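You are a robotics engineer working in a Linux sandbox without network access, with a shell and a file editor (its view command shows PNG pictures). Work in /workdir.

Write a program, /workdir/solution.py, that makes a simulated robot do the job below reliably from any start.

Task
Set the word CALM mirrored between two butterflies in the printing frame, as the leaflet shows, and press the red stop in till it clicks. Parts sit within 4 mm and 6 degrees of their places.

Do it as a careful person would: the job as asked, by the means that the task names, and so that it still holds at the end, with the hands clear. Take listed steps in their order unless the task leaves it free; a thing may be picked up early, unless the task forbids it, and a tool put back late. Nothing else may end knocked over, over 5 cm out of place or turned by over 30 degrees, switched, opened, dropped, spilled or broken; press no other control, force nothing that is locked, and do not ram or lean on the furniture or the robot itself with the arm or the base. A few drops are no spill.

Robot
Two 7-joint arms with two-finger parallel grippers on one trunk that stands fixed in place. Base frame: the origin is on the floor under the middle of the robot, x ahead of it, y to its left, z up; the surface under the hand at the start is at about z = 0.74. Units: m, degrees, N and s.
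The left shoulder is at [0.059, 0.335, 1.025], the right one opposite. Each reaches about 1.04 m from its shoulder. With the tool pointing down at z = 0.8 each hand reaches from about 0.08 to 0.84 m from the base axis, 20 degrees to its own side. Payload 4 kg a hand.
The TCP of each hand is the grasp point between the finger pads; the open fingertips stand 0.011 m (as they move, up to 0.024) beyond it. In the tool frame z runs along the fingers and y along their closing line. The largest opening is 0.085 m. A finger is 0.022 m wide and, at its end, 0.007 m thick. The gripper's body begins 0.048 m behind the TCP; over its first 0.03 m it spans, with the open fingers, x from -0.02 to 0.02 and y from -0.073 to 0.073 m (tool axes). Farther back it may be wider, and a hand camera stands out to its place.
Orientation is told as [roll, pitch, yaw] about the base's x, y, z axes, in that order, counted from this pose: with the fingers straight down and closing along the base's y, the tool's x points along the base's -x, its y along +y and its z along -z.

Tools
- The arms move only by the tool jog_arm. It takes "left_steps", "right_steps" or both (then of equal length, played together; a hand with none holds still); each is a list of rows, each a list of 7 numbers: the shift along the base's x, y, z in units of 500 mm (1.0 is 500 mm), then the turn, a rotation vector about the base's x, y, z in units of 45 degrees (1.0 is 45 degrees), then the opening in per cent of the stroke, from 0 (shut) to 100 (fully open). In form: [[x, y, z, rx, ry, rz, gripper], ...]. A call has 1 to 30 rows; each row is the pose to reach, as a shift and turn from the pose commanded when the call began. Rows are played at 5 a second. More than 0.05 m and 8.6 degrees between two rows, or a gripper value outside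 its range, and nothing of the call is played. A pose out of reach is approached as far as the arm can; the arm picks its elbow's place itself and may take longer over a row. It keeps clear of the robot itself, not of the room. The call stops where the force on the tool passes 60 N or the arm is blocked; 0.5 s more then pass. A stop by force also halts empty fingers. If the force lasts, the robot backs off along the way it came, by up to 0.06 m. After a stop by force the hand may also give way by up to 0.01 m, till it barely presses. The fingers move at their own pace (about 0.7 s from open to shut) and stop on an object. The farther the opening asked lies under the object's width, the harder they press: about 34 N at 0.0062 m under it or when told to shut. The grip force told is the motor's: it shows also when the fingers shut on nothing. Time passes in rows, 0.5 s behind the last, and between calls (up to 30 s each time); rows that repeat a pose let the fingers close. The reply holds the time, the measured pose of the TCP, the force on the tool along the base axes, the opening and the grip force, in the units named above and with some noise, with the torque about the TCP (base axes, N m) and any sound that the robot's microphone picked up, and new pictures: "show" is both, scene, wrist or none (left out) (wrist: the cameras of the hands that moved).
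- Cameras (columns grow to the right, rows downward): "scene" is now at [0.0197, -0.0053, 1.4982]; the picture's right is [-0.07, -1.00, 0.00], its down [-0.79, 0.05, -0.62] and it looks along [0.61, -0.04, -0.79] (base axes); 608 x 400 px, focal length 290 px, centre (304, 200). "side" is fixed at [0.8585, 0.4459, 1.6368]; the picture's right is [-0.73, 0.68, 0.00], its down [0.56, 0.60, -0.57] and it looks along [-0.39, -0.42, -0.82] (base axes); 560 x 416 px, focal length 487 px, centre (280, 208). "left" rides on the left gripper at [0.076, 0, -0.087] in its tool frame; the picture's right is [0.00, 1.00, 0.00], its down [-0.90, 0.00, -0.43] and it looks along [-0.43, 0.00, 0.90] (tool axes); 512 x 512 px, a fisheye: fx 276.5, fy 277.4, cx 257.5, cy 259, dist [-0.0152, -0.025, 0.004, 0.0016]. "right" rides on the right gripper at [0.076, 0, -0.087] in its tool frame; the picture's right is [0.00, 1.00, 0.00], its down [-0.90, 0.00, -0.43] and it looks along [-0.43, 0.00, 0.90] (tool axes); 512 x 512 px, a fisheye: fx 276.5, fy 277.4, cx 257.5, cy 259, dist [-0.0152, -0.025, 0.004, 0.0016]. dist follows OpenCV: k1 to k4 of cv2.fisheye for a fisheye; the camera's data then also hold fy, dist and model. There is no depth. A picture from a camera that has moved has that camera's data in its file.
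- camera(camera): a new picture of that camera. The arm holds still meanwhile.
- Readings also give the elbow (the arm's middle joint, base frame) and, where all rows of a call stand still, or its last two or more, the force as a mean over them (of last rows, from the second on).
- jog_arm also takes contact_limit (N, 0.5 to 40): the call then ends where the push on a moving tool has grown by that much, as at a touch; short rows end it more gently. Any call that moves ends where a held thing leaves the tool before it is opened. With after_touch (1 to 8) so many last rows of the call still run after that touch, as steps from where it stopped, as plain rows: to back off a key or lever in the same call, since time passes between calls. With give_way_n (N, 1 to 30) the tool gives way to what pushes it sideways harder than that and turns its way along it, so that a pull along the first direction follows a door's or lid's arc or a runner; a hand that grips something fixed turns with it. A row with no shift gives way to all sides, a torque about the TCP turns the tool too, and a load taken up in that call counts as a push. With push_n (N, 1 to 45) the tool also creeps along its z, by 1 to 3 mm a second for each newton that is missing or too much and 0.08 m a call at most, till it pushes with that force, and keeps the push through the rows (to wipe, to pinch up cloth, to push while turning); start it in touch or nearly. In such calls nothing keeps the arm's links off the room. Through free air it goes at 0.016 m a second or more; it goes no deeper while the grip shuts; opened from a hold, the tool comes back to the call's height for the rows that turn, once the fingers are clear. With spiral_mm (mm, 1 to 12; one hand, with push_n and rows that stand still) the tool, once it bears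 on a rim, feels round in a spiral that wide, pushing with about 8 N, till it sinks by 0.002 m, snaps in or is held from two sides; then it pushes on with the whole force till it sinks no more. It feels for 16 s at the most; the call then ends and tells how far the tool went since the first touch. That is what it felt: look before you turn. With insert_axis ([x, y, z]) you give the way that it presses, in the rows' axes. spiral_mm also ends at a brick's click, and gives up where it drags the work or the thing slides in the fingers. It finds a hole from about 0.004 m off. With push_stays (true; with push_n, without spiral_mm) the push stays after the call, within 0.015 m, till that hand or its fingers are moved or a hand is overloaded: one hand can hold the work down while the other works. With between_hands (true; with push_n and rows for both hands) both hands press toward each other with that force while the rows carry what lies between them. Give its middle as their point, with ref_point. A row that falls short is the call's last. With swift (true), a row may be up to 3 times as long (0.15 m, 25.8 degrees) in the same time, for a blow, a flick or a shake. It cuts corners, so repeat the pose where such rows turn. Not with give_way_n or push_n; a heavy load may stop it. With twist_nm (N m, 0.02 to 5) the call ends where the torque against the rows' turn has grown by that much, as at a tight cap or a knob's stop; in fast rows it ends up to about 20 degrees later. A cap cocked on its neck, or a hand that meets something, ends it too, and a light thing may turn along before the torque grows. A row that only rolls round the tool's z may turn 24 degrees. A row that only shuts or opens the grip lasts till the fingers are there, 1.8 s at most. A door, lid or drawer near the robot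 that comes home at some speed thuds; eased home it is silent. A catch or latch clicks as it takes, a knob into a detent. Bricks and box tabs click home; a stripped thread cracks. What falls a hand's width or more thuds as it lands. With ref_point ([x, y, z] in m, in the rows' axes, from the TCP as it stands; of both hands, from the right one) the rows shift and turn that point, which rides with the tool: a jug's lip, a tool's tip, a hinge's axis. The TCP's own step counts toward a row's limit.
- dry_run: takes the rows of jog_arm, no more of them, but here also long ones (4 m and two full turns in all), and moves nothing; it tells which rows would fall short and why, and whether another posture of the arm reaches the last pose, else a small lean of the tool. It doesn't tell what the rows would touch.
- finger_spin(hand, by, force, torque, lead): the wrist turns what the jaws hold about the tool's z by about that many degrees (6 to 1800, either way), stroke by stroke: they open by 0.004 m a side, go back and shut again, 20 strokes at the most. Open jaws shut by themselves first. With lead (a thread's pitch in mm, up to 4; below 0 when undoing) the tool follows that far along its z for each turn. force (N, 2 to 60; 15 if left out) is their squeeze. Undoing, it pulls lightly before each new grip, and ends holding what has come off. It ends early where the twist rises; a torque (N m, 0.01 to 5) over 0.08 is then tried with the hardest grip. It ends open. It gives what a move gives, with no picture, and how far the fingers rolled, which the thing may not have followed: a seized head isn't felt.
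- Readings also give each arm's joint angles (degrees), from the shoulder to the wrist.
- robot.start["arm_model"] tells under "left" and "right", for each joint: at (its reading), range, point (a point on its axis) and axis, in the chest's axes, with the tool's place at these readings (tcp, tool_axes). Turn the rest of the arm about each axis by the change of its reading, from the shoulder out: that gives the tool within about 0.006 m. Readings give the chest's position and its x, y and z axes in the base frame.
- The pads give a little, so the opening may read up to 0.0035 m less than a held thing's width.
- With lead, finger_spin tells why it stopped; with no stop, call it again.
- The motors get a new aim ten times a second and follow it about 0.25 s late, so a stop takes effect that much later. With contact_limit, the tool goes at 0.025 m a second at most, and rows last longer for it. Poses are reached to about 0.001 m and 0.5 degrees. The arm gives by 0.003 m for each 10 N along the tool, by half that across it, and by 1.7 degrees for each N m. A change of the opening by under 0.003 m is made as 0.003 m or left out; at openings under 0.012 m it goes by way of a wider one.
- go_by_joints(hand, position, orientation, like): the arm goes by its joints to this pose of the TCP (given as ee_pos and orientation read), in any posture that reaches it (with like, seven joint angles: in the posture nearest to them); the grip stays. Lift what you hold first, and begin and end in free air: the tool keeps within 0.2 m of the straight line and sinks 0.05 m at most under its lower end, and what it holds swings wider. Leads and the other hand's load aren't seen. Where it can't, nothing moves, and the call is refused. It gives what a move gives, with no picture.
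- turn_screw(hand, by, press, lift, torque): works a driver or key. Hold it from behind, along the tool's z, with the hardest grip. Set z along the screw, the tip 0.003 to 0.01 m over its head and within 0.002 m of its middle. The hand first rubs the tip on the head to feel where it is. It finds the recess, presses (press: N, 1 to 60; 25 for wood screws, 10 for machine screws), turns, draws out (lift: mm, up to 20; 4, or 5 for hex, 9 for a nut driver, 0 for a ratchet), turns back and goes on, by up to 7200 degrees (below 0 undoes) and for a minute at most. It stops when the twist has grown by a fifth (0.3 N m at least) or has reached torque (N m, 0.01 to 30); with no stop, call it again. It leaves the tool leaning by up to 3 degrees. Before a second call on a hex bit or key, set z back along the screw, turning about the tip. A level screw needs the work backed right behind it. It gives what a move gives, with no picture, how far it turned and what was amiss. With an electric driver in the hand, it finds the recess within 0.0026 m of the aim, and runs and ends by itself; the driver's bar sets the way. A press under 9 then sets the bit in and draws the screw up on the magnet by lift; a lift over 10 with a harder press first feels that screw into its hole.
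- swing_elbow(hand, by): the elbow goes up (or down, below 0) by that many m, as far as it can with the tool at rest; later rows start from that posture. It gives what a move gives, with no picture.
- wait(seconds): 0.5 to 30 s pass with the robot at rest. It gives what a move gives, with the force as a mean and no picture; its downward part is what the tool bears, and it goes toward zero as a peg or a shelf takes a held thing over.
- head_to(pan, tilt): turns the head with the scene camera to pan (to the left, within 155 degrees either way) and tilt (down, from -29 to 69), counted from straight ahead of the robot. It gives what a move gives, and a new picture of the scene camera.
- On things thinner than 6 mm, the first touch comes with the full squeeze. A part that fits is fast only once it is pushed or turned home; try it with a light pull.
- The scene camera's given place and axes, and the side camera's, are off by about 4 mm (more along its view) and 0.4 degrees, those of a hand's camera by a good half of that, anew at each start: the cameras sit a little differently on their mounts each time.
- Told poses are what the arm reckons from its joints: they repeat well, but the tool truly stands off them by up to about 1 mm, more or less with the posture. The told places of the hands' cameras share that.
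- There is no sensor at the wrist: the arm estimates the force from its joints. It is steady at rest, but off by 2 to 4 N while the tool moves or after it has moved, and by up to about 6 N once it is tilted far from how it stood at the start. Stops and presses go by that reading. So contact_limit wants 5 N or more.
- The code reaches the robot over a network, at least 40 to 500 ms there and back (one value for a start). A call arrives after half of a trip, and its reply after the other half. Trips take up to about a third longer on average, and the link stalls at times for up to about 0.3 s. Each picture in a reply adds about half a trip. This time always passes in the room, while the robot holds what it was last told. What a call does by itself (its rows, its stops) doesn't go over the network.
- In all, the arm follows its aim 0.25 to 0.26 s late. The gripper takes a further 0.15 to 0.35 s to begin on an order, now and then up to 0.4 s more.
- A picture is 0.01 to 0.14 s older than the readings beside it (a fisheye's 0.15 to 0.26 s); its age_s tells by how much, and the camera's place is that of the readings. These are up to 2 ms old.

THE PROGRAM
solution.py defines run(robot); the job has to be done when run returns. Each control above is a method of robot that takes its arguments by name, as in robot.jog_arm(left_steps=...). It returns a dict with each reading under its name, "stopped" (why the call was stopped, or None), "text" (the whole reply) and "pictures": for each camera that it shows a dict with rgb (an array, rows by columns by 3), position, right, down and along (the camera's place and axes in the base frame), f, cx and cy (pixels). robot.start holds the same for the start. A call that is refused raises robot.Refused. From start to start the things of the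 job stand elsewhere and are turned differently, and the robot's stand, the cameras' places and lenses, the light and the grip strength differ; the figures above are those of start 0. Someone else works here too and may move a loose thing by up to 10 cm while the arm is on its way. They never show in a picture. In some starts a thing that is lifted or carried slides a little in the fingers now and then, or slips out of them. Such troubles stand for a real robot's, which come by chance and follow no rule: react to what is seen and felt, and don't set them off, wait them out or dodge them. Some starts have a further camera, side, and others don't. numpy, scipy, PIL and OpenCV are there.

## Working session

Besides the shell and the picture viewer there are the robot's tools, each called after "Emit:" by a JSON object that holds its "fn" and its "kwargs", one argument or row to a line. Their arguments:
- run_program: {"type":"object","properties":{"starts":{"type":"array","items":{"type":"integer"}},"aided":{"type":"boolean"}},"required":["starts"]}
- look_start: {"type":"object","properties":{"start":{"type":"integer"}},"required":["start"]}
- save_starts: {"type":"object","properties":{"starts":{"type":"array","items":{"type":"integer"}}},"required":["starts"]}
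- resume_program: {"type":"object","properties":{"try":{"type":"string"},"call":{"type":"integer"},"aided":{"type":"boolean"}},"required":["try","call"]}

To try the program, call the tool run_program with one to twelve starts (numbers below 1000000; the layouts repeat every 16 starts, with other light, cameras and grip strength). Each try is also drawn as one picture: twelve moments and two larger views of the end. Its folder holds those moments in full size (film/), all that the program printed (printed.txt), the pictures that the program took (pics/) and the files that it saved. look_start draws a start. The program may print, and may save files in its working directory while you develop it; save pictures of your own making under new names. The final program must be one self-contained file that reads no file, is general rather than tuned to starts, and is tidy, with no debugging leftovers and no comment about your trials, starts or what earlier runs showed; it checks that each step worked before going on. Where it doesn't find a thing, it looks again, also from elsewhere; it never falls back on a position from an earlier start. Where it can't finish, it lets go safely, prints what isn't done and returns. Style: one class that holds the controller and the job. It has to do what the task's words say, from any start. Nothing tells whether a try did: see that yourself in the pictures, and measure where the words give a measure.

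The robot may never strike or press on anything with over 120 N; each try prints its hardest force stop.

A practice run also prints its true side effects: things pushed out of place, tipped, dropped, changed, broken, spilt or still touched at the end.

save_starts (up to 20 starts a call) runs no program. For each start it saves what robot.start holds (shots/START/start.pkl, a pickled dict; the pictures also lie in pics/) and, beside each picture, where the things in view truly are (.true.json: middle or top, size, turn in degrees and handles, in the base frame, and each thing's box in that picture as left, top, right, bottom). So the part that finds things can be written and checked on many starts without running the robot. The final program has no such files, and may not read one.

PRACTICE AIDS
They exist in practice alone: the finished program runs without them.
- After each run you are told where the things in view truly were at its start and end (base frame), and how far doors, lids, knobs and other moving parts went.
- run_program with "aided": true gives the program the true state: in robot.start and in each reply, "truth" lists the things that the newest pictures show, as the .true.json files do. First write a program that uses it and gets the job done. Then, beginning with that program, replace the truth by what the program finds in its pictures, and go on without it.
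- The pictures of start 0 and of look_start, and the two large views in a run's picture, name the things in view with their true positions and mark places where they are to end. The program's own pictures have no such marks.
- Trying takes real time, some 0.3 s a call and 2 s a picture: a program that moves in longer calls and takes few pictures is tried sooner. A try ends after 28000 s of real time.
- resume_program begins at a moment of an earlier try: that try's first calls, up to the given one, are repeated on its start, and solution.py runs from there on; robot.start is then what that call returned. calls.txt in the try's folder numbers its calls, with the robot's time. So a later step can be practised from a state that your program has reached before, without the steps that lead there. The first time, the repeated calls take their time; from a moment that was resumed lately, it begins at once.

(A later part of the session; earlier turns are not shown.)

View /workdir/v/a.png

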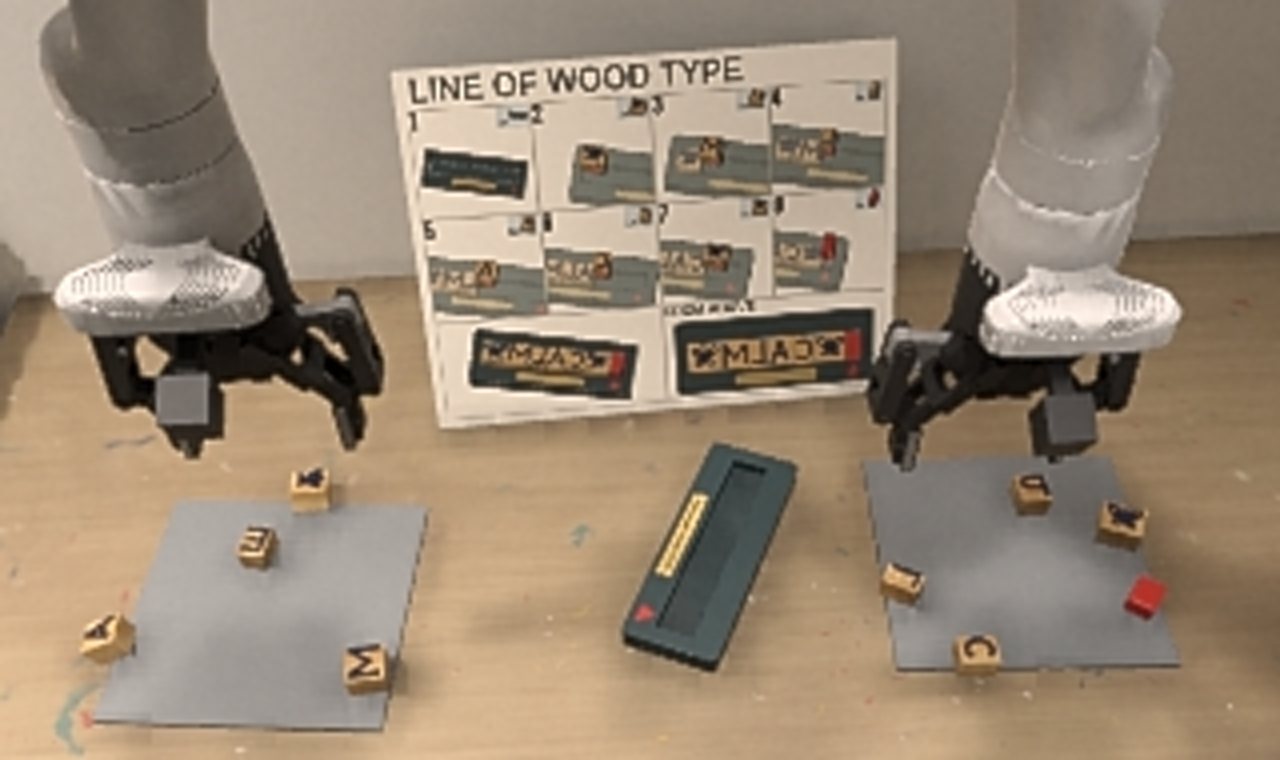

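View /workdir/v/m0.png

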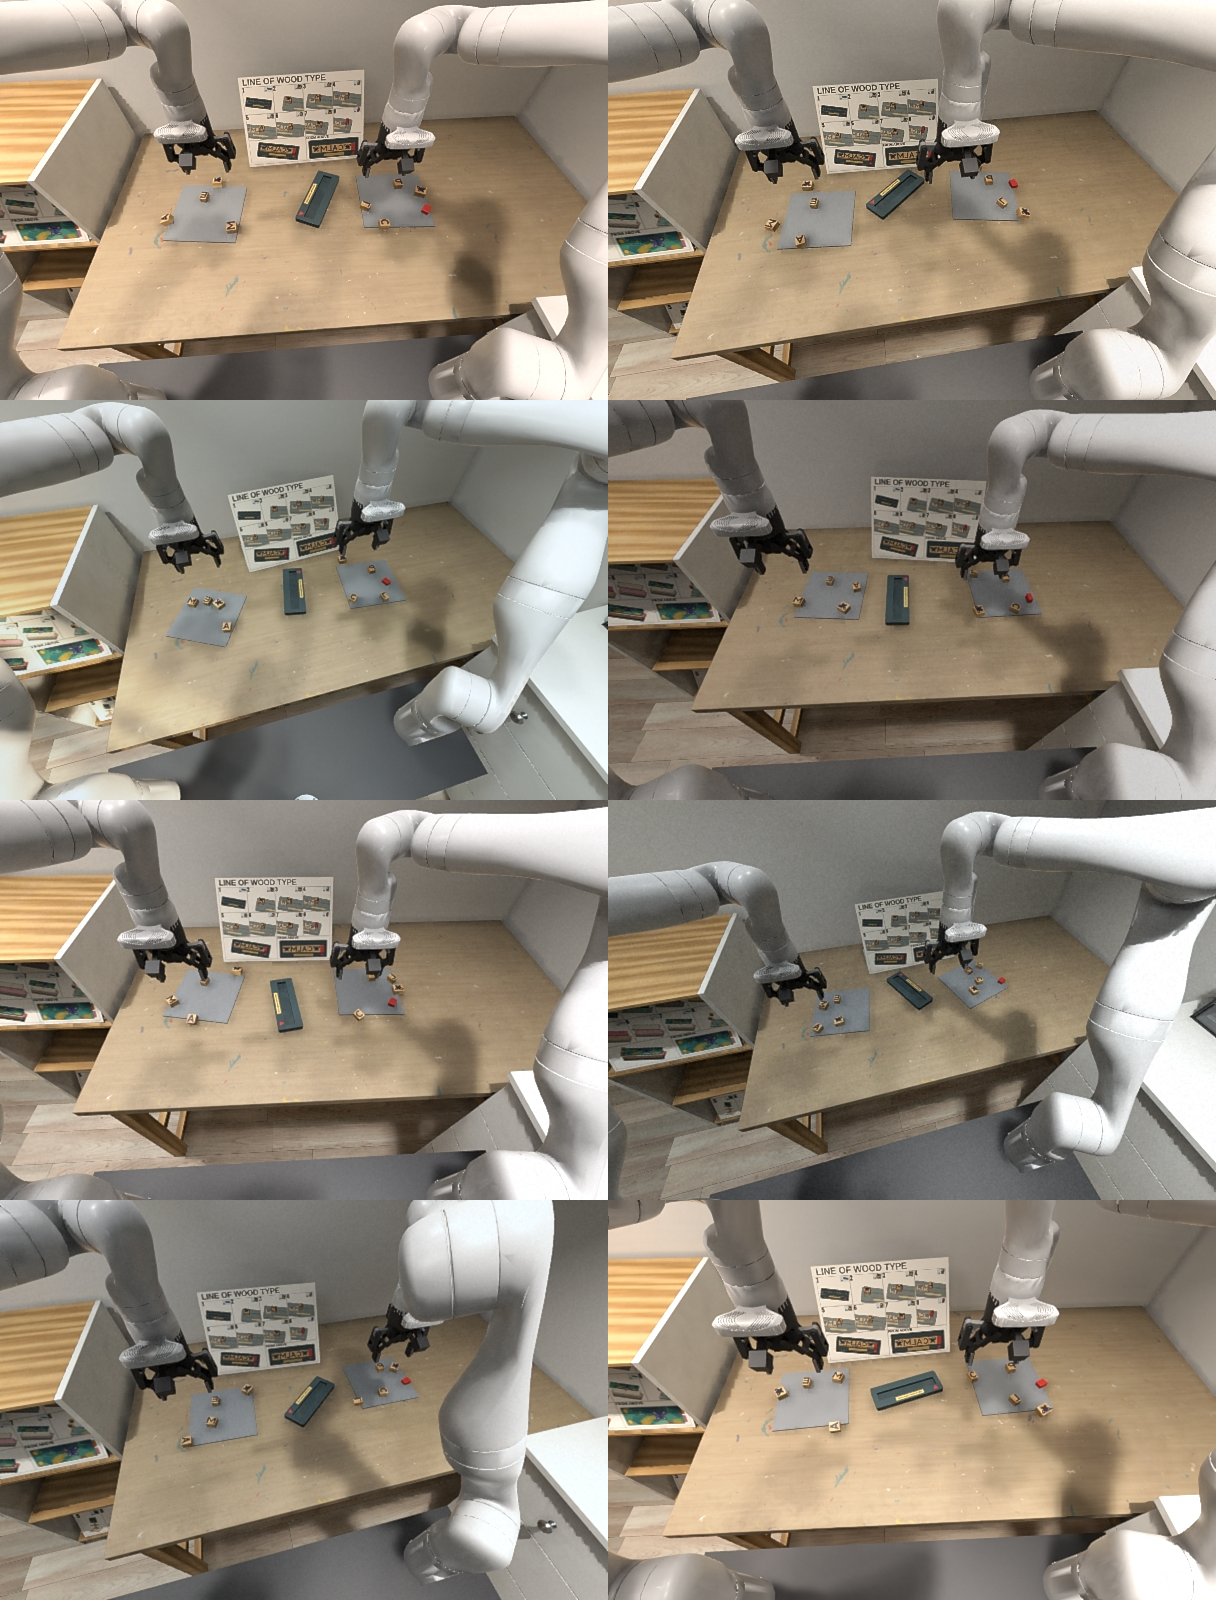

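View /workdir/v/m1.png

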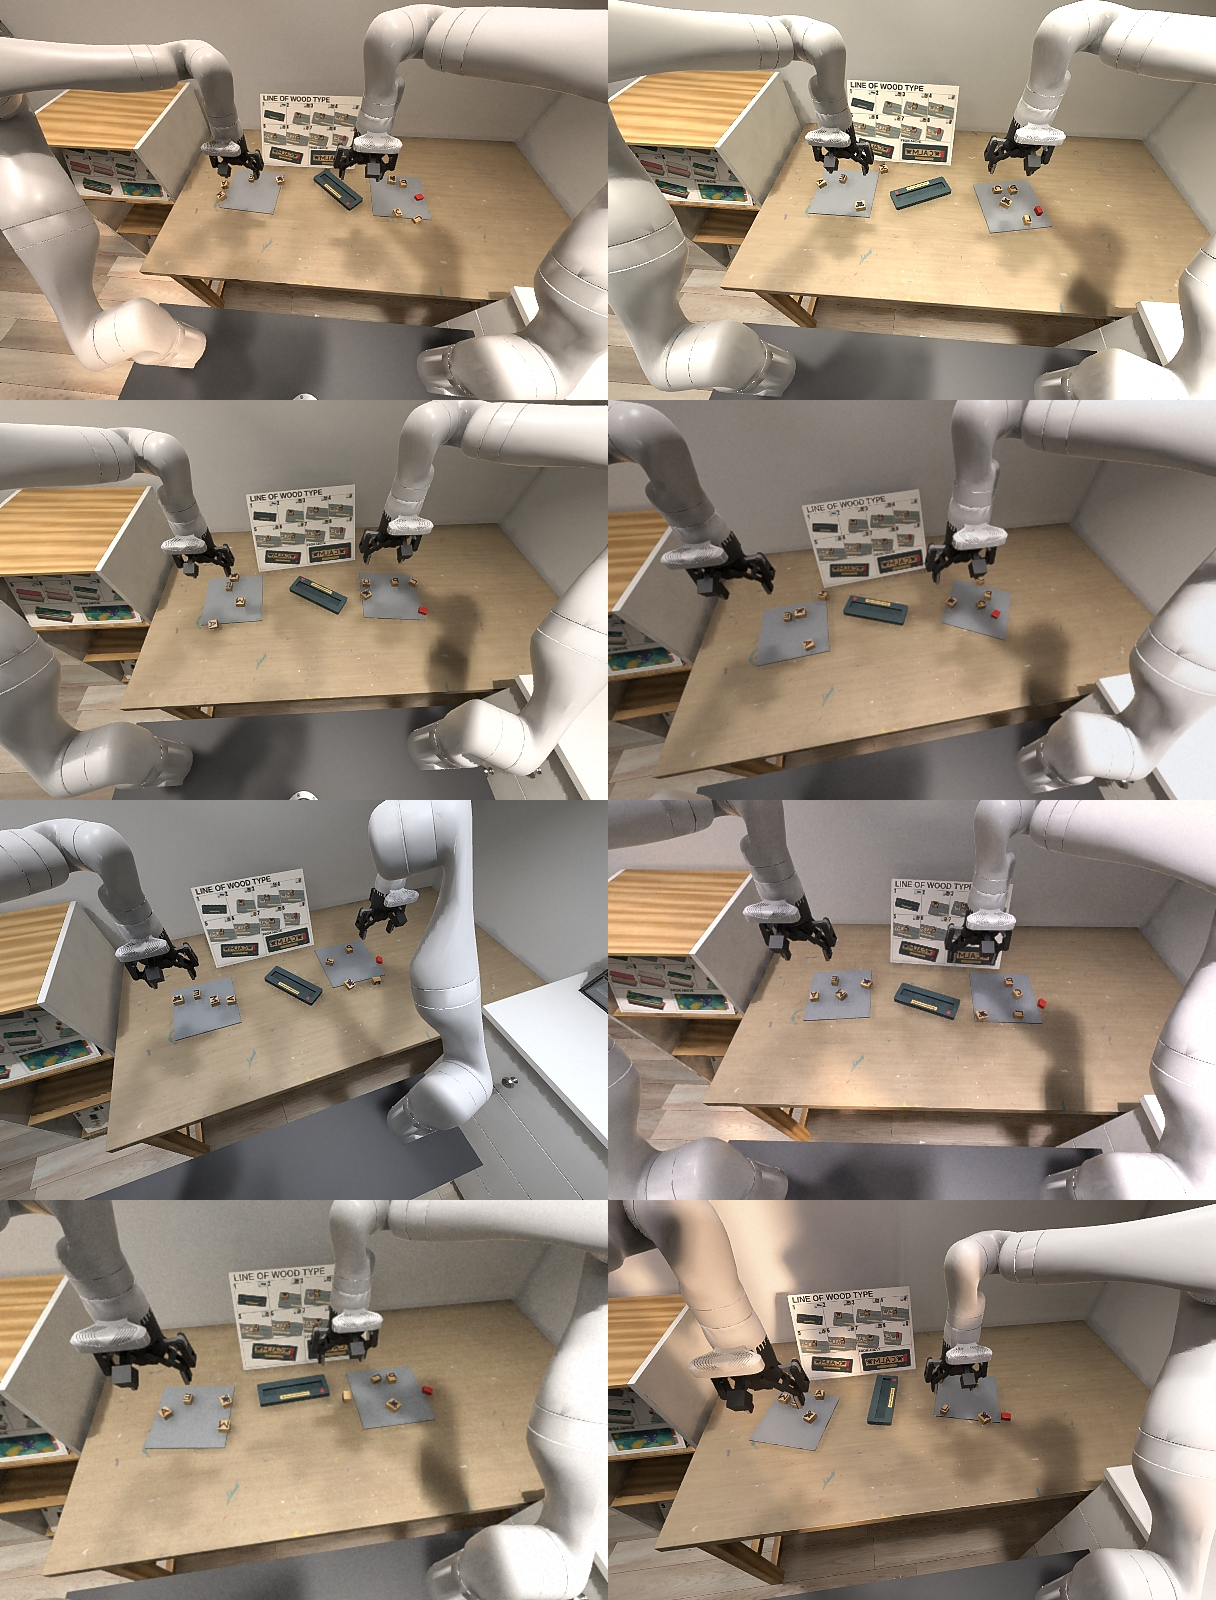

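Emit:
{"fn": "look_start", "kwargs": {
  "start": 14
}}

```text
time: 0.0
left_ee_pos: [0.4192, 0.1891, 1.078]
left_orientation: [0.0, 0.0, 0.1]
left_ft_force: [0.0, 0.0, 0.0]
left_ft_torque: [0.0, 0.0, 0.0]
left_finger_gap: 0.0851
left_grip_force: 0.0
left_joint angles: [-2.3, 12.5, -29.7, 88.2, 6.3, 81.0, 152.1]
left_elbow: [0.1481, 0.3401, 1.4361]
right_ee_pos: [0.515, -0.1744, 0.9902]
right_orientation: [0.0, -0.1, 0.0]
right_ft_force: [0.0, 0.0, 0.0]
right_ft_torque: [0.0, 0.0, 0.0]
right_finger_gap: 0.0851
right_grip_force: 0.1
right_joint angles: [-8.1, 32.8, -45.1, 82.2, 23.5, 74.5, 141.4]
right_elbow: [0.2808, -0.3689, 1.381]
chest position: [0.0001, 0.0001, 1.0246]
chest axes: [[1.0, 0.0004, 0.0], [-0.0004, 1.0, 0.0], [0.0, 0.0, 1.0]]
head pan, tilt: [-8.2, 52.4]
pictures: runs/002_start14/pics/000_scene.png, runs/002_start14/pics/000_right.png, runs/002_start14/pics/000_left.png, runs/002_start14/pics/000_side.png
```

View /workdir/runs/002_start14/pics/000_side.png

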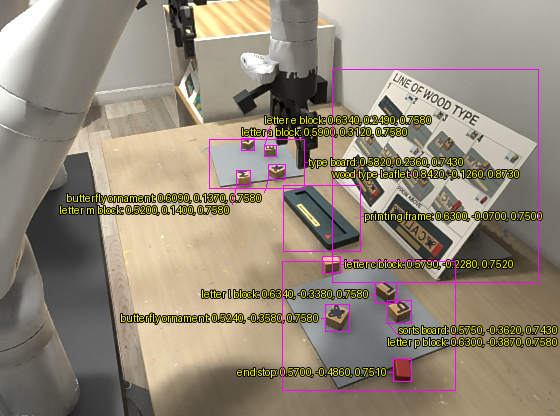

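View /workdir/runs/002_start14/pics/000_right.png

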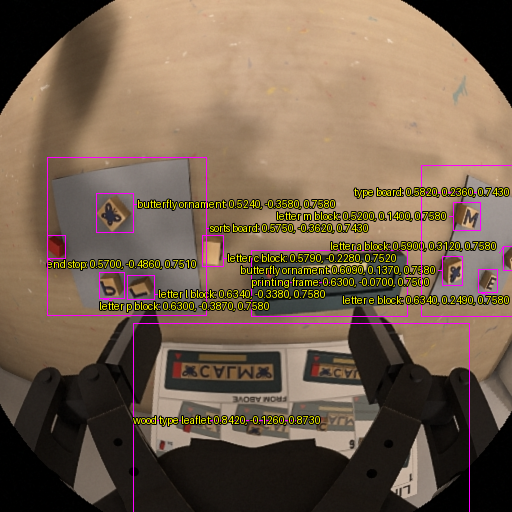

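```bash
cd /workdir; cat > base.py <<'E'
import numpy as np, cv2, json, pickle
from scipy.spatial.transform import Rotation as Rot
R0=np.diag([-1.,1,-1])
def rpy(r,p,y): return Rot.from_euler('xyz',[r,p,y],degrees=True).as_matrix()@R0
class B:
    def __init__(s,robot):
        s.r=robot; s.last=robot.start; s.grip={'left':100,'right':100}
    def pose(s,h):
        return np.array(s.last[h+'_ee_pos']), rpy(*s.last[h+'_orientation'])
    def move(s,h,p,R=None,g=None,step=0.045,astep=8,hold=0,**kw):
        p0,Rc=s.pose(h)
        if R is None: R=Rc
        if g is not None: s.grip[h]=g
        d=np.array(p)-p0; rv=Rot.from_matrix(R@Rc.T).as_rotvec(degrees=True)
        n=max(1,int(np.ceil(max(np.linalg.norm(d)/step,np.linalg.norm(rv)/astep))))
        if n+hold>30:
            f=0.5
            s.move(h,p0+d*f,Rot.from_rotvec(rv*f,degrees=True).as_matrix()@Rc,step=step,astep=astep)
            return s.move(h,p,R,step=step,astep=astep,hold=hold,**kw)
        rows=[[*(d*k/n/0.5),*(rv*k/n/45),s.grip[h]] for k in list(range(1,n+1))+[n]*hold]
        rows=[[float(x) for x in r] for r in rows]
        s.last=s.r.jog_arm(**{h+'_steps':rows},**kw)
        if s.last['stopped']: print('STOP',s.last['stopped'])
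        return s.last
    def shot(s,c):
        r=s.r.camera(camera=c)
        return r
E
cat base.py > solution.py; cat >> solution.py <<'E'
def run(robot):
    b=B(robot)
    T={t['name']:t for t in robot.start['truth']} if isinstance(robot.start['truth'],list) else None
    print(robot.start['truth'])
    h='right'
    def look(target,dist,R):
        along=R@np.array([-0.4306,0,0.9025])
        cam=np.array(target)-along*dist
        p=cam-R@np.array([0.076,0,-0.087])
        r=b.move(h,p,R,hold=2)
        r=b.shot(h)
        print(r['text'])
    n=np.array([-0.81,0,0.59]); up=np.array([0.59,0,0.81]); c=np.array([0.842,-0.126,0.873])
    look(c+[0,0,0.02],0.27,rpy(0,-25,0))
    for dy in (0.1,-0.1):
        for du in (0.06,-0.02,-0.10):
            look(c+up*du+[0,dy,0],0.17,rpy(0,-25,0))
    b.move(h,[0.6,-0.1,0.95],rpy(0,0,0))
    look([0.63,-0.07,0.76],0.17,rpy(0,20,0))
    look([0.63,-0.15,0.76],0.125,rpy(0,20,0))
    look([0.63,0.01,0.76],0.125,rpy(0,20,0))
    look([0.63,-0.15,0.76],0.14,rpy(0,0,0))
    look([0.63,-0.15,0.76],0.14,rpy(0,0,-80))
    look([0.579,-0.228,0.76],0.14,rpy(0,0,-80))
    look([0.579,-0.228,0.76],0.14,rpy(0,0,0))
    look([0.579,-0.228,0.76],0.14,rpy(0,0,90))
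    look([0.524,-0.358,0.76],0.14,rpy(0,0,90))
    look([0.57,-0.486,0.76],0.14,rpy(0,0,90))
    look([0.57,-0.486,0.76],0.14,rpy(0,0,0))
    look([0.57,-0.486,0.76],0.14,rpy(0,0,-90))
    look([0.63,-0.36,0.76],0.14,rpy(0,10,0))
E
```

```text
(no output)
```

Emit:
{"fn": "run_program", "kwargs": {
  "starts": [14],
  "aided": true
}}

```text
start 14: the program ran to its end; ended at 52 s after 41 calls; force stops 0; side effects: none; picture: runs/003_start14/film.png
truly, at the start (base frame, m): printing frame middle [0.63, -0.07, 0.75], turned -86.0 degrees; butterfly ornament middle [0.609, 0.137, 0.758], turned -160.0 degrees; letter m block middle [0.52, 0.14, 0.758], turned 81.0 degrees; letter l block middle [0.634, -0.338, 0.758], turned 17.0 degrees; letter a block middle [0.59, 0.312, 0.758], turned -49.0 degrees; letter c block middle [0.579, -0.228, 0.752], turned 82.0 degrees; butterfly ornament middle [0.524, -0.358, 0.758], turned 36.0 degrees; end stop middle [0.57, -0.486, 0.751], turned -89.0 degrees; sorts board middle [0.575, -0.362, 0.743], turned -89.0 degrees; letter p block middle [0.63, -0.387, 0.758], turned -85.0 degrees; wood type leaflet middle [0.842, -0.126, 0.873], turned -89.0 degrees; type board middle [0.582, 0.236, 0.743], turned -97.0 degrees; letter e block middle [0.634, 0.249, 0.758], turned -102.0 degrees
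truly, at the end (base frame, m): printing frame middle [0.63, -0.07, 0.75], turned -86.0 degrees; butterfly ornament middle [0.609, 0.137, 0.758], turned -160.0 degrees; letter m block middle [0.52, 0.14, 0.758], turned 81.0 degrees; letter l block middle [0.634, -0.338, 0.758], turned 17.0 degrees; letter a block middle [0.59, 0.312, 0.758], turned -49.0 degrees; letter c block middle [0.579, -0.228, 0.752], turned 82.0 degrees; butterfly ornament middle [0.524, -0.358, 0.758], turned 36.0 degrees; end stop middle [0.57, -0.486, 0.751], turned -89.0 degrees; letter p block middle [0.63, -0.387, 0.758], turned -85.0 degrees; sorts board middle [0.575, -0.362, 0.743], turned -89.0 degrees; wood type leaflet middle [0.842, -0.126, 0.873], turned -89.0 degrees; type board middle [0.582, 0.236, 0.743], turned -97.0 degrees; letter e block middle [0.634, 0.249, 0.758], turned -102.0 degrees
[{'name': 'printing frame', 'centre': [0.63, -0.07, 0.75], 'size': [0.218, 0.08, 0.02], 'yaw': -86.0, 'tilt': 0, 'foot_top_z': [0.74, 0.76]}, {'name': 'butterfly ornament', 'centre': [0.609, 0.137, 0.758], 'size': [0.034, 0.03, 0.023], 'yaw': -160.0, 'tilt': 0, 'foot_top_z': [0.746, 0.769]}, {'name': 'letter m block', 'centre': [0.52, 0.14, 0.758], 'size': [0.031, 0.03, 0.023], 'yaw': 81.0, 'tilt': 0, 'foot_top_z': [0.746, 0.769]}, {'name': 'letter l block', 'centre': [0.634, -0.338, 0.758], 'size': [0.02, 0.03, 0.023], 'yaw': 17.0, 'tilt': 0, 'foot_top_z': [0.746, 0.769]}, {'name': 'letter a block', 'centre': [0.59, 0.312, 0.758], 'size': [0.027, 0.03, 0.023], 'yaw': -49.0, 'tilt': 0, 'foot_top_z': [0.746, 0.769]}, {'name': 'letter c block', 'centre': [0.579, -0.228, 0.752], 'size': [0.024, 0.03, 0.023], 'yaw': 82.0, 'tilt': 90, 'foot_top_z': [0.74, 0.764]}, {'name': 'butterfly ornament',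 'centre': [0.524, -0.358, 0.758], 'size': [0.034, 0.03, 0.023], 'yaw': 36.0, 'tilt': 0, 'foot_top_z': [0.746, 0.769]}, {'name': 'end stop', 'centre': [0.57, -0.486, 0.751], 'size': [0.016, 0.03, 0.023], 'yaw': -89.0, 'tilt': 85, 'foot_top_z': [0.74, 0.763]}, {'name': 'sorts board', 'centre': [0.575, -0.362, 0.743], 'size': [0.22, 0.22, 0.006], 'yaw': -89.0, 'tilt': 0, 'foot_top_z': [0.74, 0.746]}, {'name': 'letter p block', 'centre': [0.63, -0.387, 0.758], 'size': [0.026, 0.03, 0.023], 'yaw': -85.0, 'tilt': 0, 'foot_top_z': [0.746, 0.769]}, {'name': 'wood type leaflet', 'centre': [0.842, -0.126, 0.873], 'size': [0.42, 0.193, 0.265], 'yaw': -89.0, 'tilt': 0, 'foot_top_z': [0.74, 1.005]}, {'name': 'type board', 'centre': [0.582, 0.236, 0.743], 'size': [0.22, 0.22, 0.006], 'yaw': -97.0, 'tilt': 0, 'foot_top_z': [0.74, 0.746]}, {'name': 'letter e block', 'centre': [0.634, 0.249, 0.758], 'size': [0.022, 0.03, 0.023], 'yaw': -102.0, 'tilt': 0, 'foot_top_z': [0.746, 0.769]}]
taken
taken
taken
taken
taken
taken
taken
taken
taken
taken
taken
taken
taken
taken
taken
taken
taken
taken
taken
taken
```

```bash
cd /workdir; ls runs/003_start14 runs/003_start14/pics; cat runs/003_start14/calls.txt | head; cat > mont.py <<'E'
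import sys,cv2,numpy as np
def mont(files,out,cols=3,scale=1.0,crop=None):
    ims=[]
    for f in files:
        im=cv2.imread(f)
        if crop: im=im[crop[1]:crop[3],crop[0]:crop[2]]
        im=cv2.resize(im,None,fx=scale,fy=scale,interpolation=cv2.INTER_CUBIC if scale>1 else cv2.INTER_AREA)
        cv2.putText(im,f.split('/')[-1][:-4],(3,14),0,0.5,(0,255,255),1)
        ims.append(im)
    h=max(i.shape[0] for i in ims); w=max(i.shape[1] for i in ims)
    ims=[cv2.copyMakeBorder(i,0,h-i.shape[0],0,w-i.shape[1],0) for i in ims]
    while len(ims)%cols: ims.append(np.zeros_like(ims[0]))
    cv2.imwrite(out,np.vstack([np.hstack(ims[i:i+cols]) for i in range(0,len(ims),cols)]))
if __name__=='__main__':
    mont(sys.argv[4:],sys.argv[1],int(sys.argv[2]),float(sys.argv[3]))
E
python3 - <<'E'
import cv2,json,glob,numpy as np
fs=sorted(glob.glob('runs/003_start14/pics/*right.png'))
print(fs)
E
```

```text
runs/003_start14:
calls.txt
film
film.png
pics
printed.txt
solution.py

runs/003_start14/pics:
000_left.json
000_left.png
000_right.json
000_right.png
000_scene.json
000_scene.png
000_side.json
000_side.png
002_right.json
002_right.png
004_right.json
004_right.png
007_right.json
007_right.png
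009_right.json
009_right.png
011_right.json
011_right.png
014_right.json
014_right.png
016_right.json
016_right.png
020_right.json
020_right.png
022_right.json
022_right.png
024_right.json
024_right.png
027_right.json
027_right.png
029_right.json
029_right.png
032_right.json
032_right.png
034_right.json
034_right.png
037_right.json
037_right.png
039_right.json
039_right.png
041_right.json
041_right.png
044_right.json
044_right.png
046_right.json
046_right.png
049_right.json
049_right.png
1 2.3 s jog_arm
2 2.5 s camera
3 4.8 s jog_arm
4 5.0 s camera
5 7.0 s jog_arm
6 7.2 s camera
7 8.8 s jog_arm
8 9.1 s camera
9 11.5 s jog_arm
10 11.7 s camera
['runs/003_start14/pics/000_right.png', 'runs/003_start14/pics/002_right.png', 'runs/003_start14/pics/004_right.png', 'runs/003_start14/pics/007_right.png', 'runs/003_start14/pics/009_right.png', 'runs/003_start14/pics/011_right.png', 'runs/003_start14/pics/014_right.png', 'runs/003_start14/pics/016_right.png', 'runs/003_start14/pics/020_right.png', 'runs/003_start14/pics/022_right.png', 'runs/003_start14/pics/024_right.png', 'runs/003_start14/pics/027_right.png', 'runs/003_start14/pics/029_right.png', 'runs/003_start14/pics/032_right.png', 'runs/003_start14/pics/034_right.png', 'runs/003_start14/pics/037_right.png', 'runs/003_start14/pics/039_right.png', 'runs/003_start14/pics/041_right.png', 'runs/003_start14/pics/044_right.png', 'runs/003_start14/pics/046_right.png', 'runs/003_start14/pics/049_right.png']
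```

```bash
cd /workdir; python3 - <<'E'
import cv2,json,glob,numpy as np
fs=sorted(glob.glob('runs/003_start14/pics/*right.png'))[1:]
ims=[cv2.rotate(cv2.imread(f),cv2.ROTATE_180) for f in fs]
cv2.imwrite('v/a.png',np.vstack([np.hstack([ims[i][130:] for i in r]) for r in ([1,4],[2,5],[3,6])]))
cv2.imwrite('v/b.png',np.vstack([np.hstack(ims[i:i+3]) for i in (7,10)]))
cv2.imwrite('v/c.png',np.vstack([np.hstack(ims[i:i+3]) for i in (14,17)]))
E
```

```text
(no output)
```

View /workdir/v/a.png

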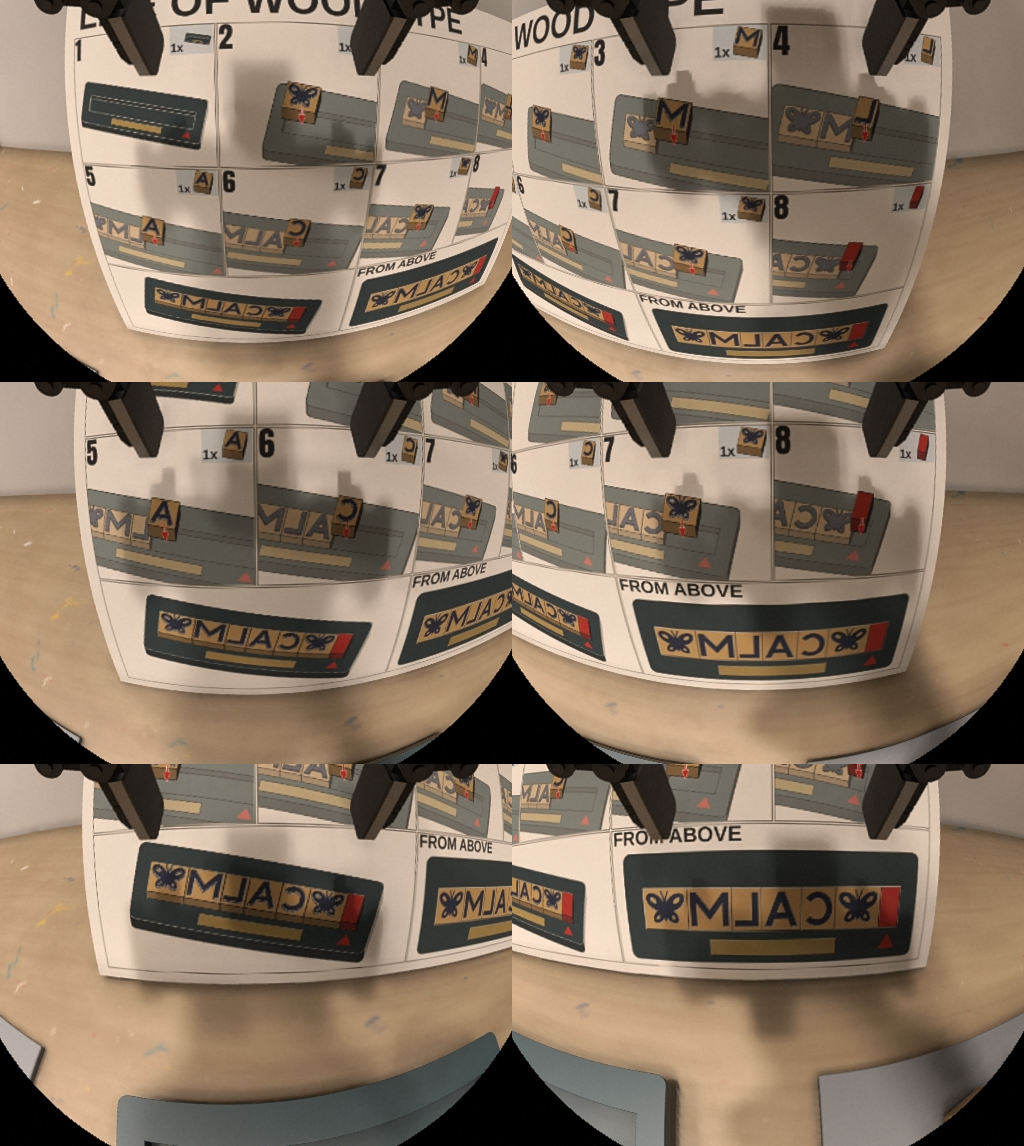

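View /workdir/v/b.png

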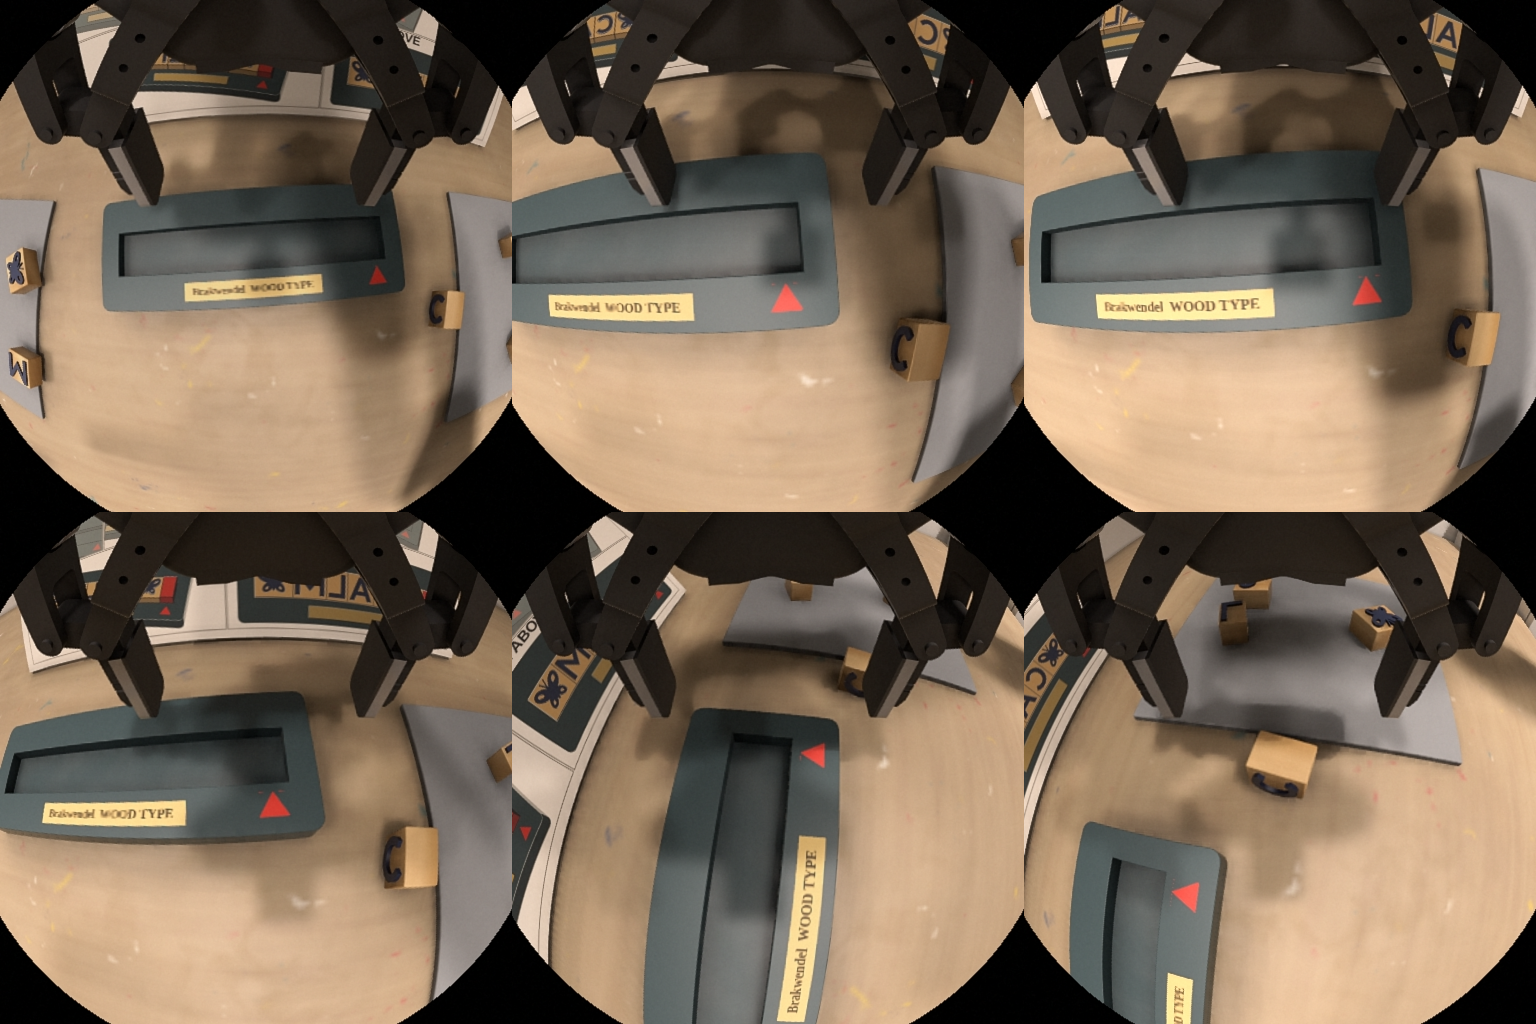

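View /workdir/v/c.png

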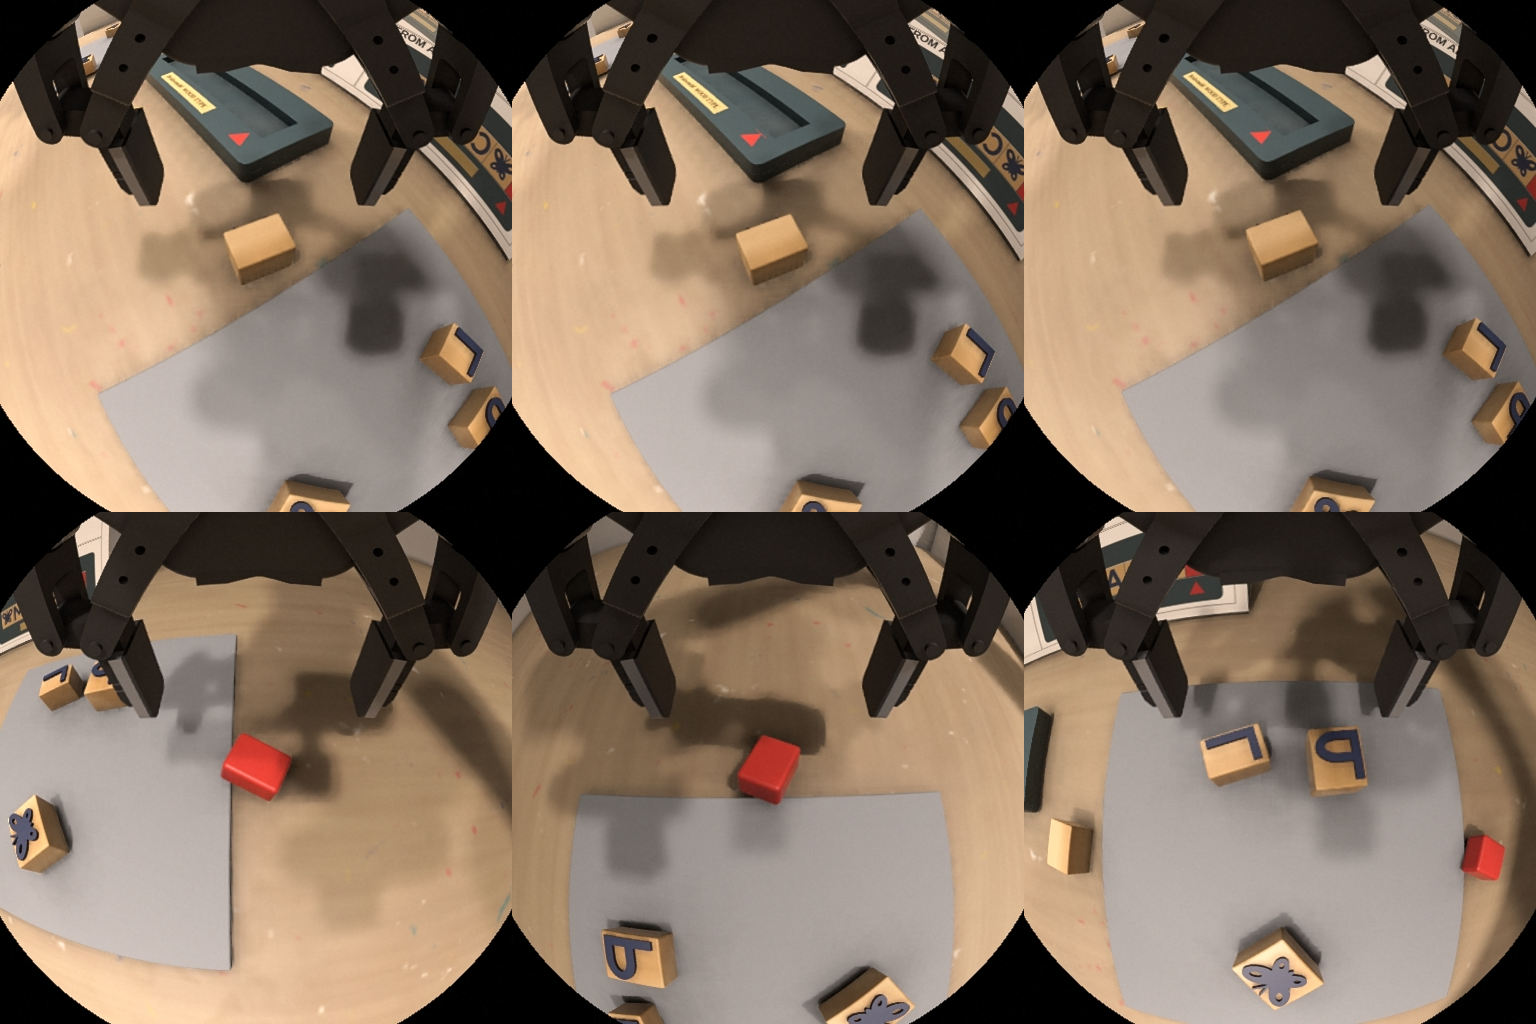

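```bash
cd /workdir; cat > camlib.py <<'E'
import numpy as np, cv2, json
class Cam:
    def __init__(s,f):
        d=json.load(open(f[:-4]+'.json')); s.d=d
        s.rgb=cv2.imread(f)[:,:,::-1].copy()
        s.p=np.array(d['position']); R=np.array([d['right'],d['down'],d['along']]).T
        u,_,vt=np.linalg.svd(R); s.R=u@vt
    def proj(s,P):
        q=(P-s.p)@s.R; d=s.d
        if 'dist' in d:
            r=np.hypot(q[...,0],q[...,1])+1e-12; t=np.arctan2(r,q[...,2]); k=d['dist']
            td=t*(1+k[0]*t**2+k[1]*t**4+k[2]*t**6+k[3]*t**8)
            return np.stack([d['cx']+d['f']*td*q[...,0]/r,d['cy']+d['fy']*td*q[...,1]/r],-1)
        return np.stack([d['cx']+d['f']*q[...,0]/q[...,2],d['cy']+d['f']*q[...,1]/q[...,2]],-1)
    def rect(s,o,ex,ey,w,h,res):
        u,v=np.meshgrid((np.arange(w)-(w-1)/2)*res,(np.arange(h)-(h-1)/2)*res)
        P=np.array(o)+u[...,None]*np.array(ex)-v[...,None]*np.array(ey)
        m=s.proj(P).astype(np.float32)
        return cv2.remap(s.rgb,m[...,0],m[...,1],cv2.INTER_CUBIC)
def save(f,rgb): cv2.imwrite(f,np.ascontiguousarray(rgb[:,:,::-1]))
E
python3 - <<'E'
from camlib import *
a=np.radians(-86); ex=[np.cos(a),np.sin(a),0]; ey=[-np.sin(a),np.cos(a),0]
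ims=[Cam(f'runs/003_start14/pics/{n:03d}_right.png').rect([0.63,-0.07,0.76],ex,ey,1200,480,0.0002) for n in (24,29)]
save('v/a.png',np.vstack(ims))
ims=[]
for n in (41,44,46):
    c=Cam(f'runs/003_start14/pics/{n:03d}_right.png')
    ims.append(c.rect([0.57,-0.486,0.751],c.R[:,0],-c.R[:,1],400,400,0.00013)[::-1,::-1])
c=Cam('runs/003_start14/pics/014_right.png')
im=cv2.resize(c.rgb[::-1,::-1][200:290,300:430],None,fx=4.4,fy=4.45,interpolation=cv2.INTER_CUBIC)[:400]
save('v/b.png',np.hstack(ims[1:]+[im]))
E
```

```text
(no output)
```

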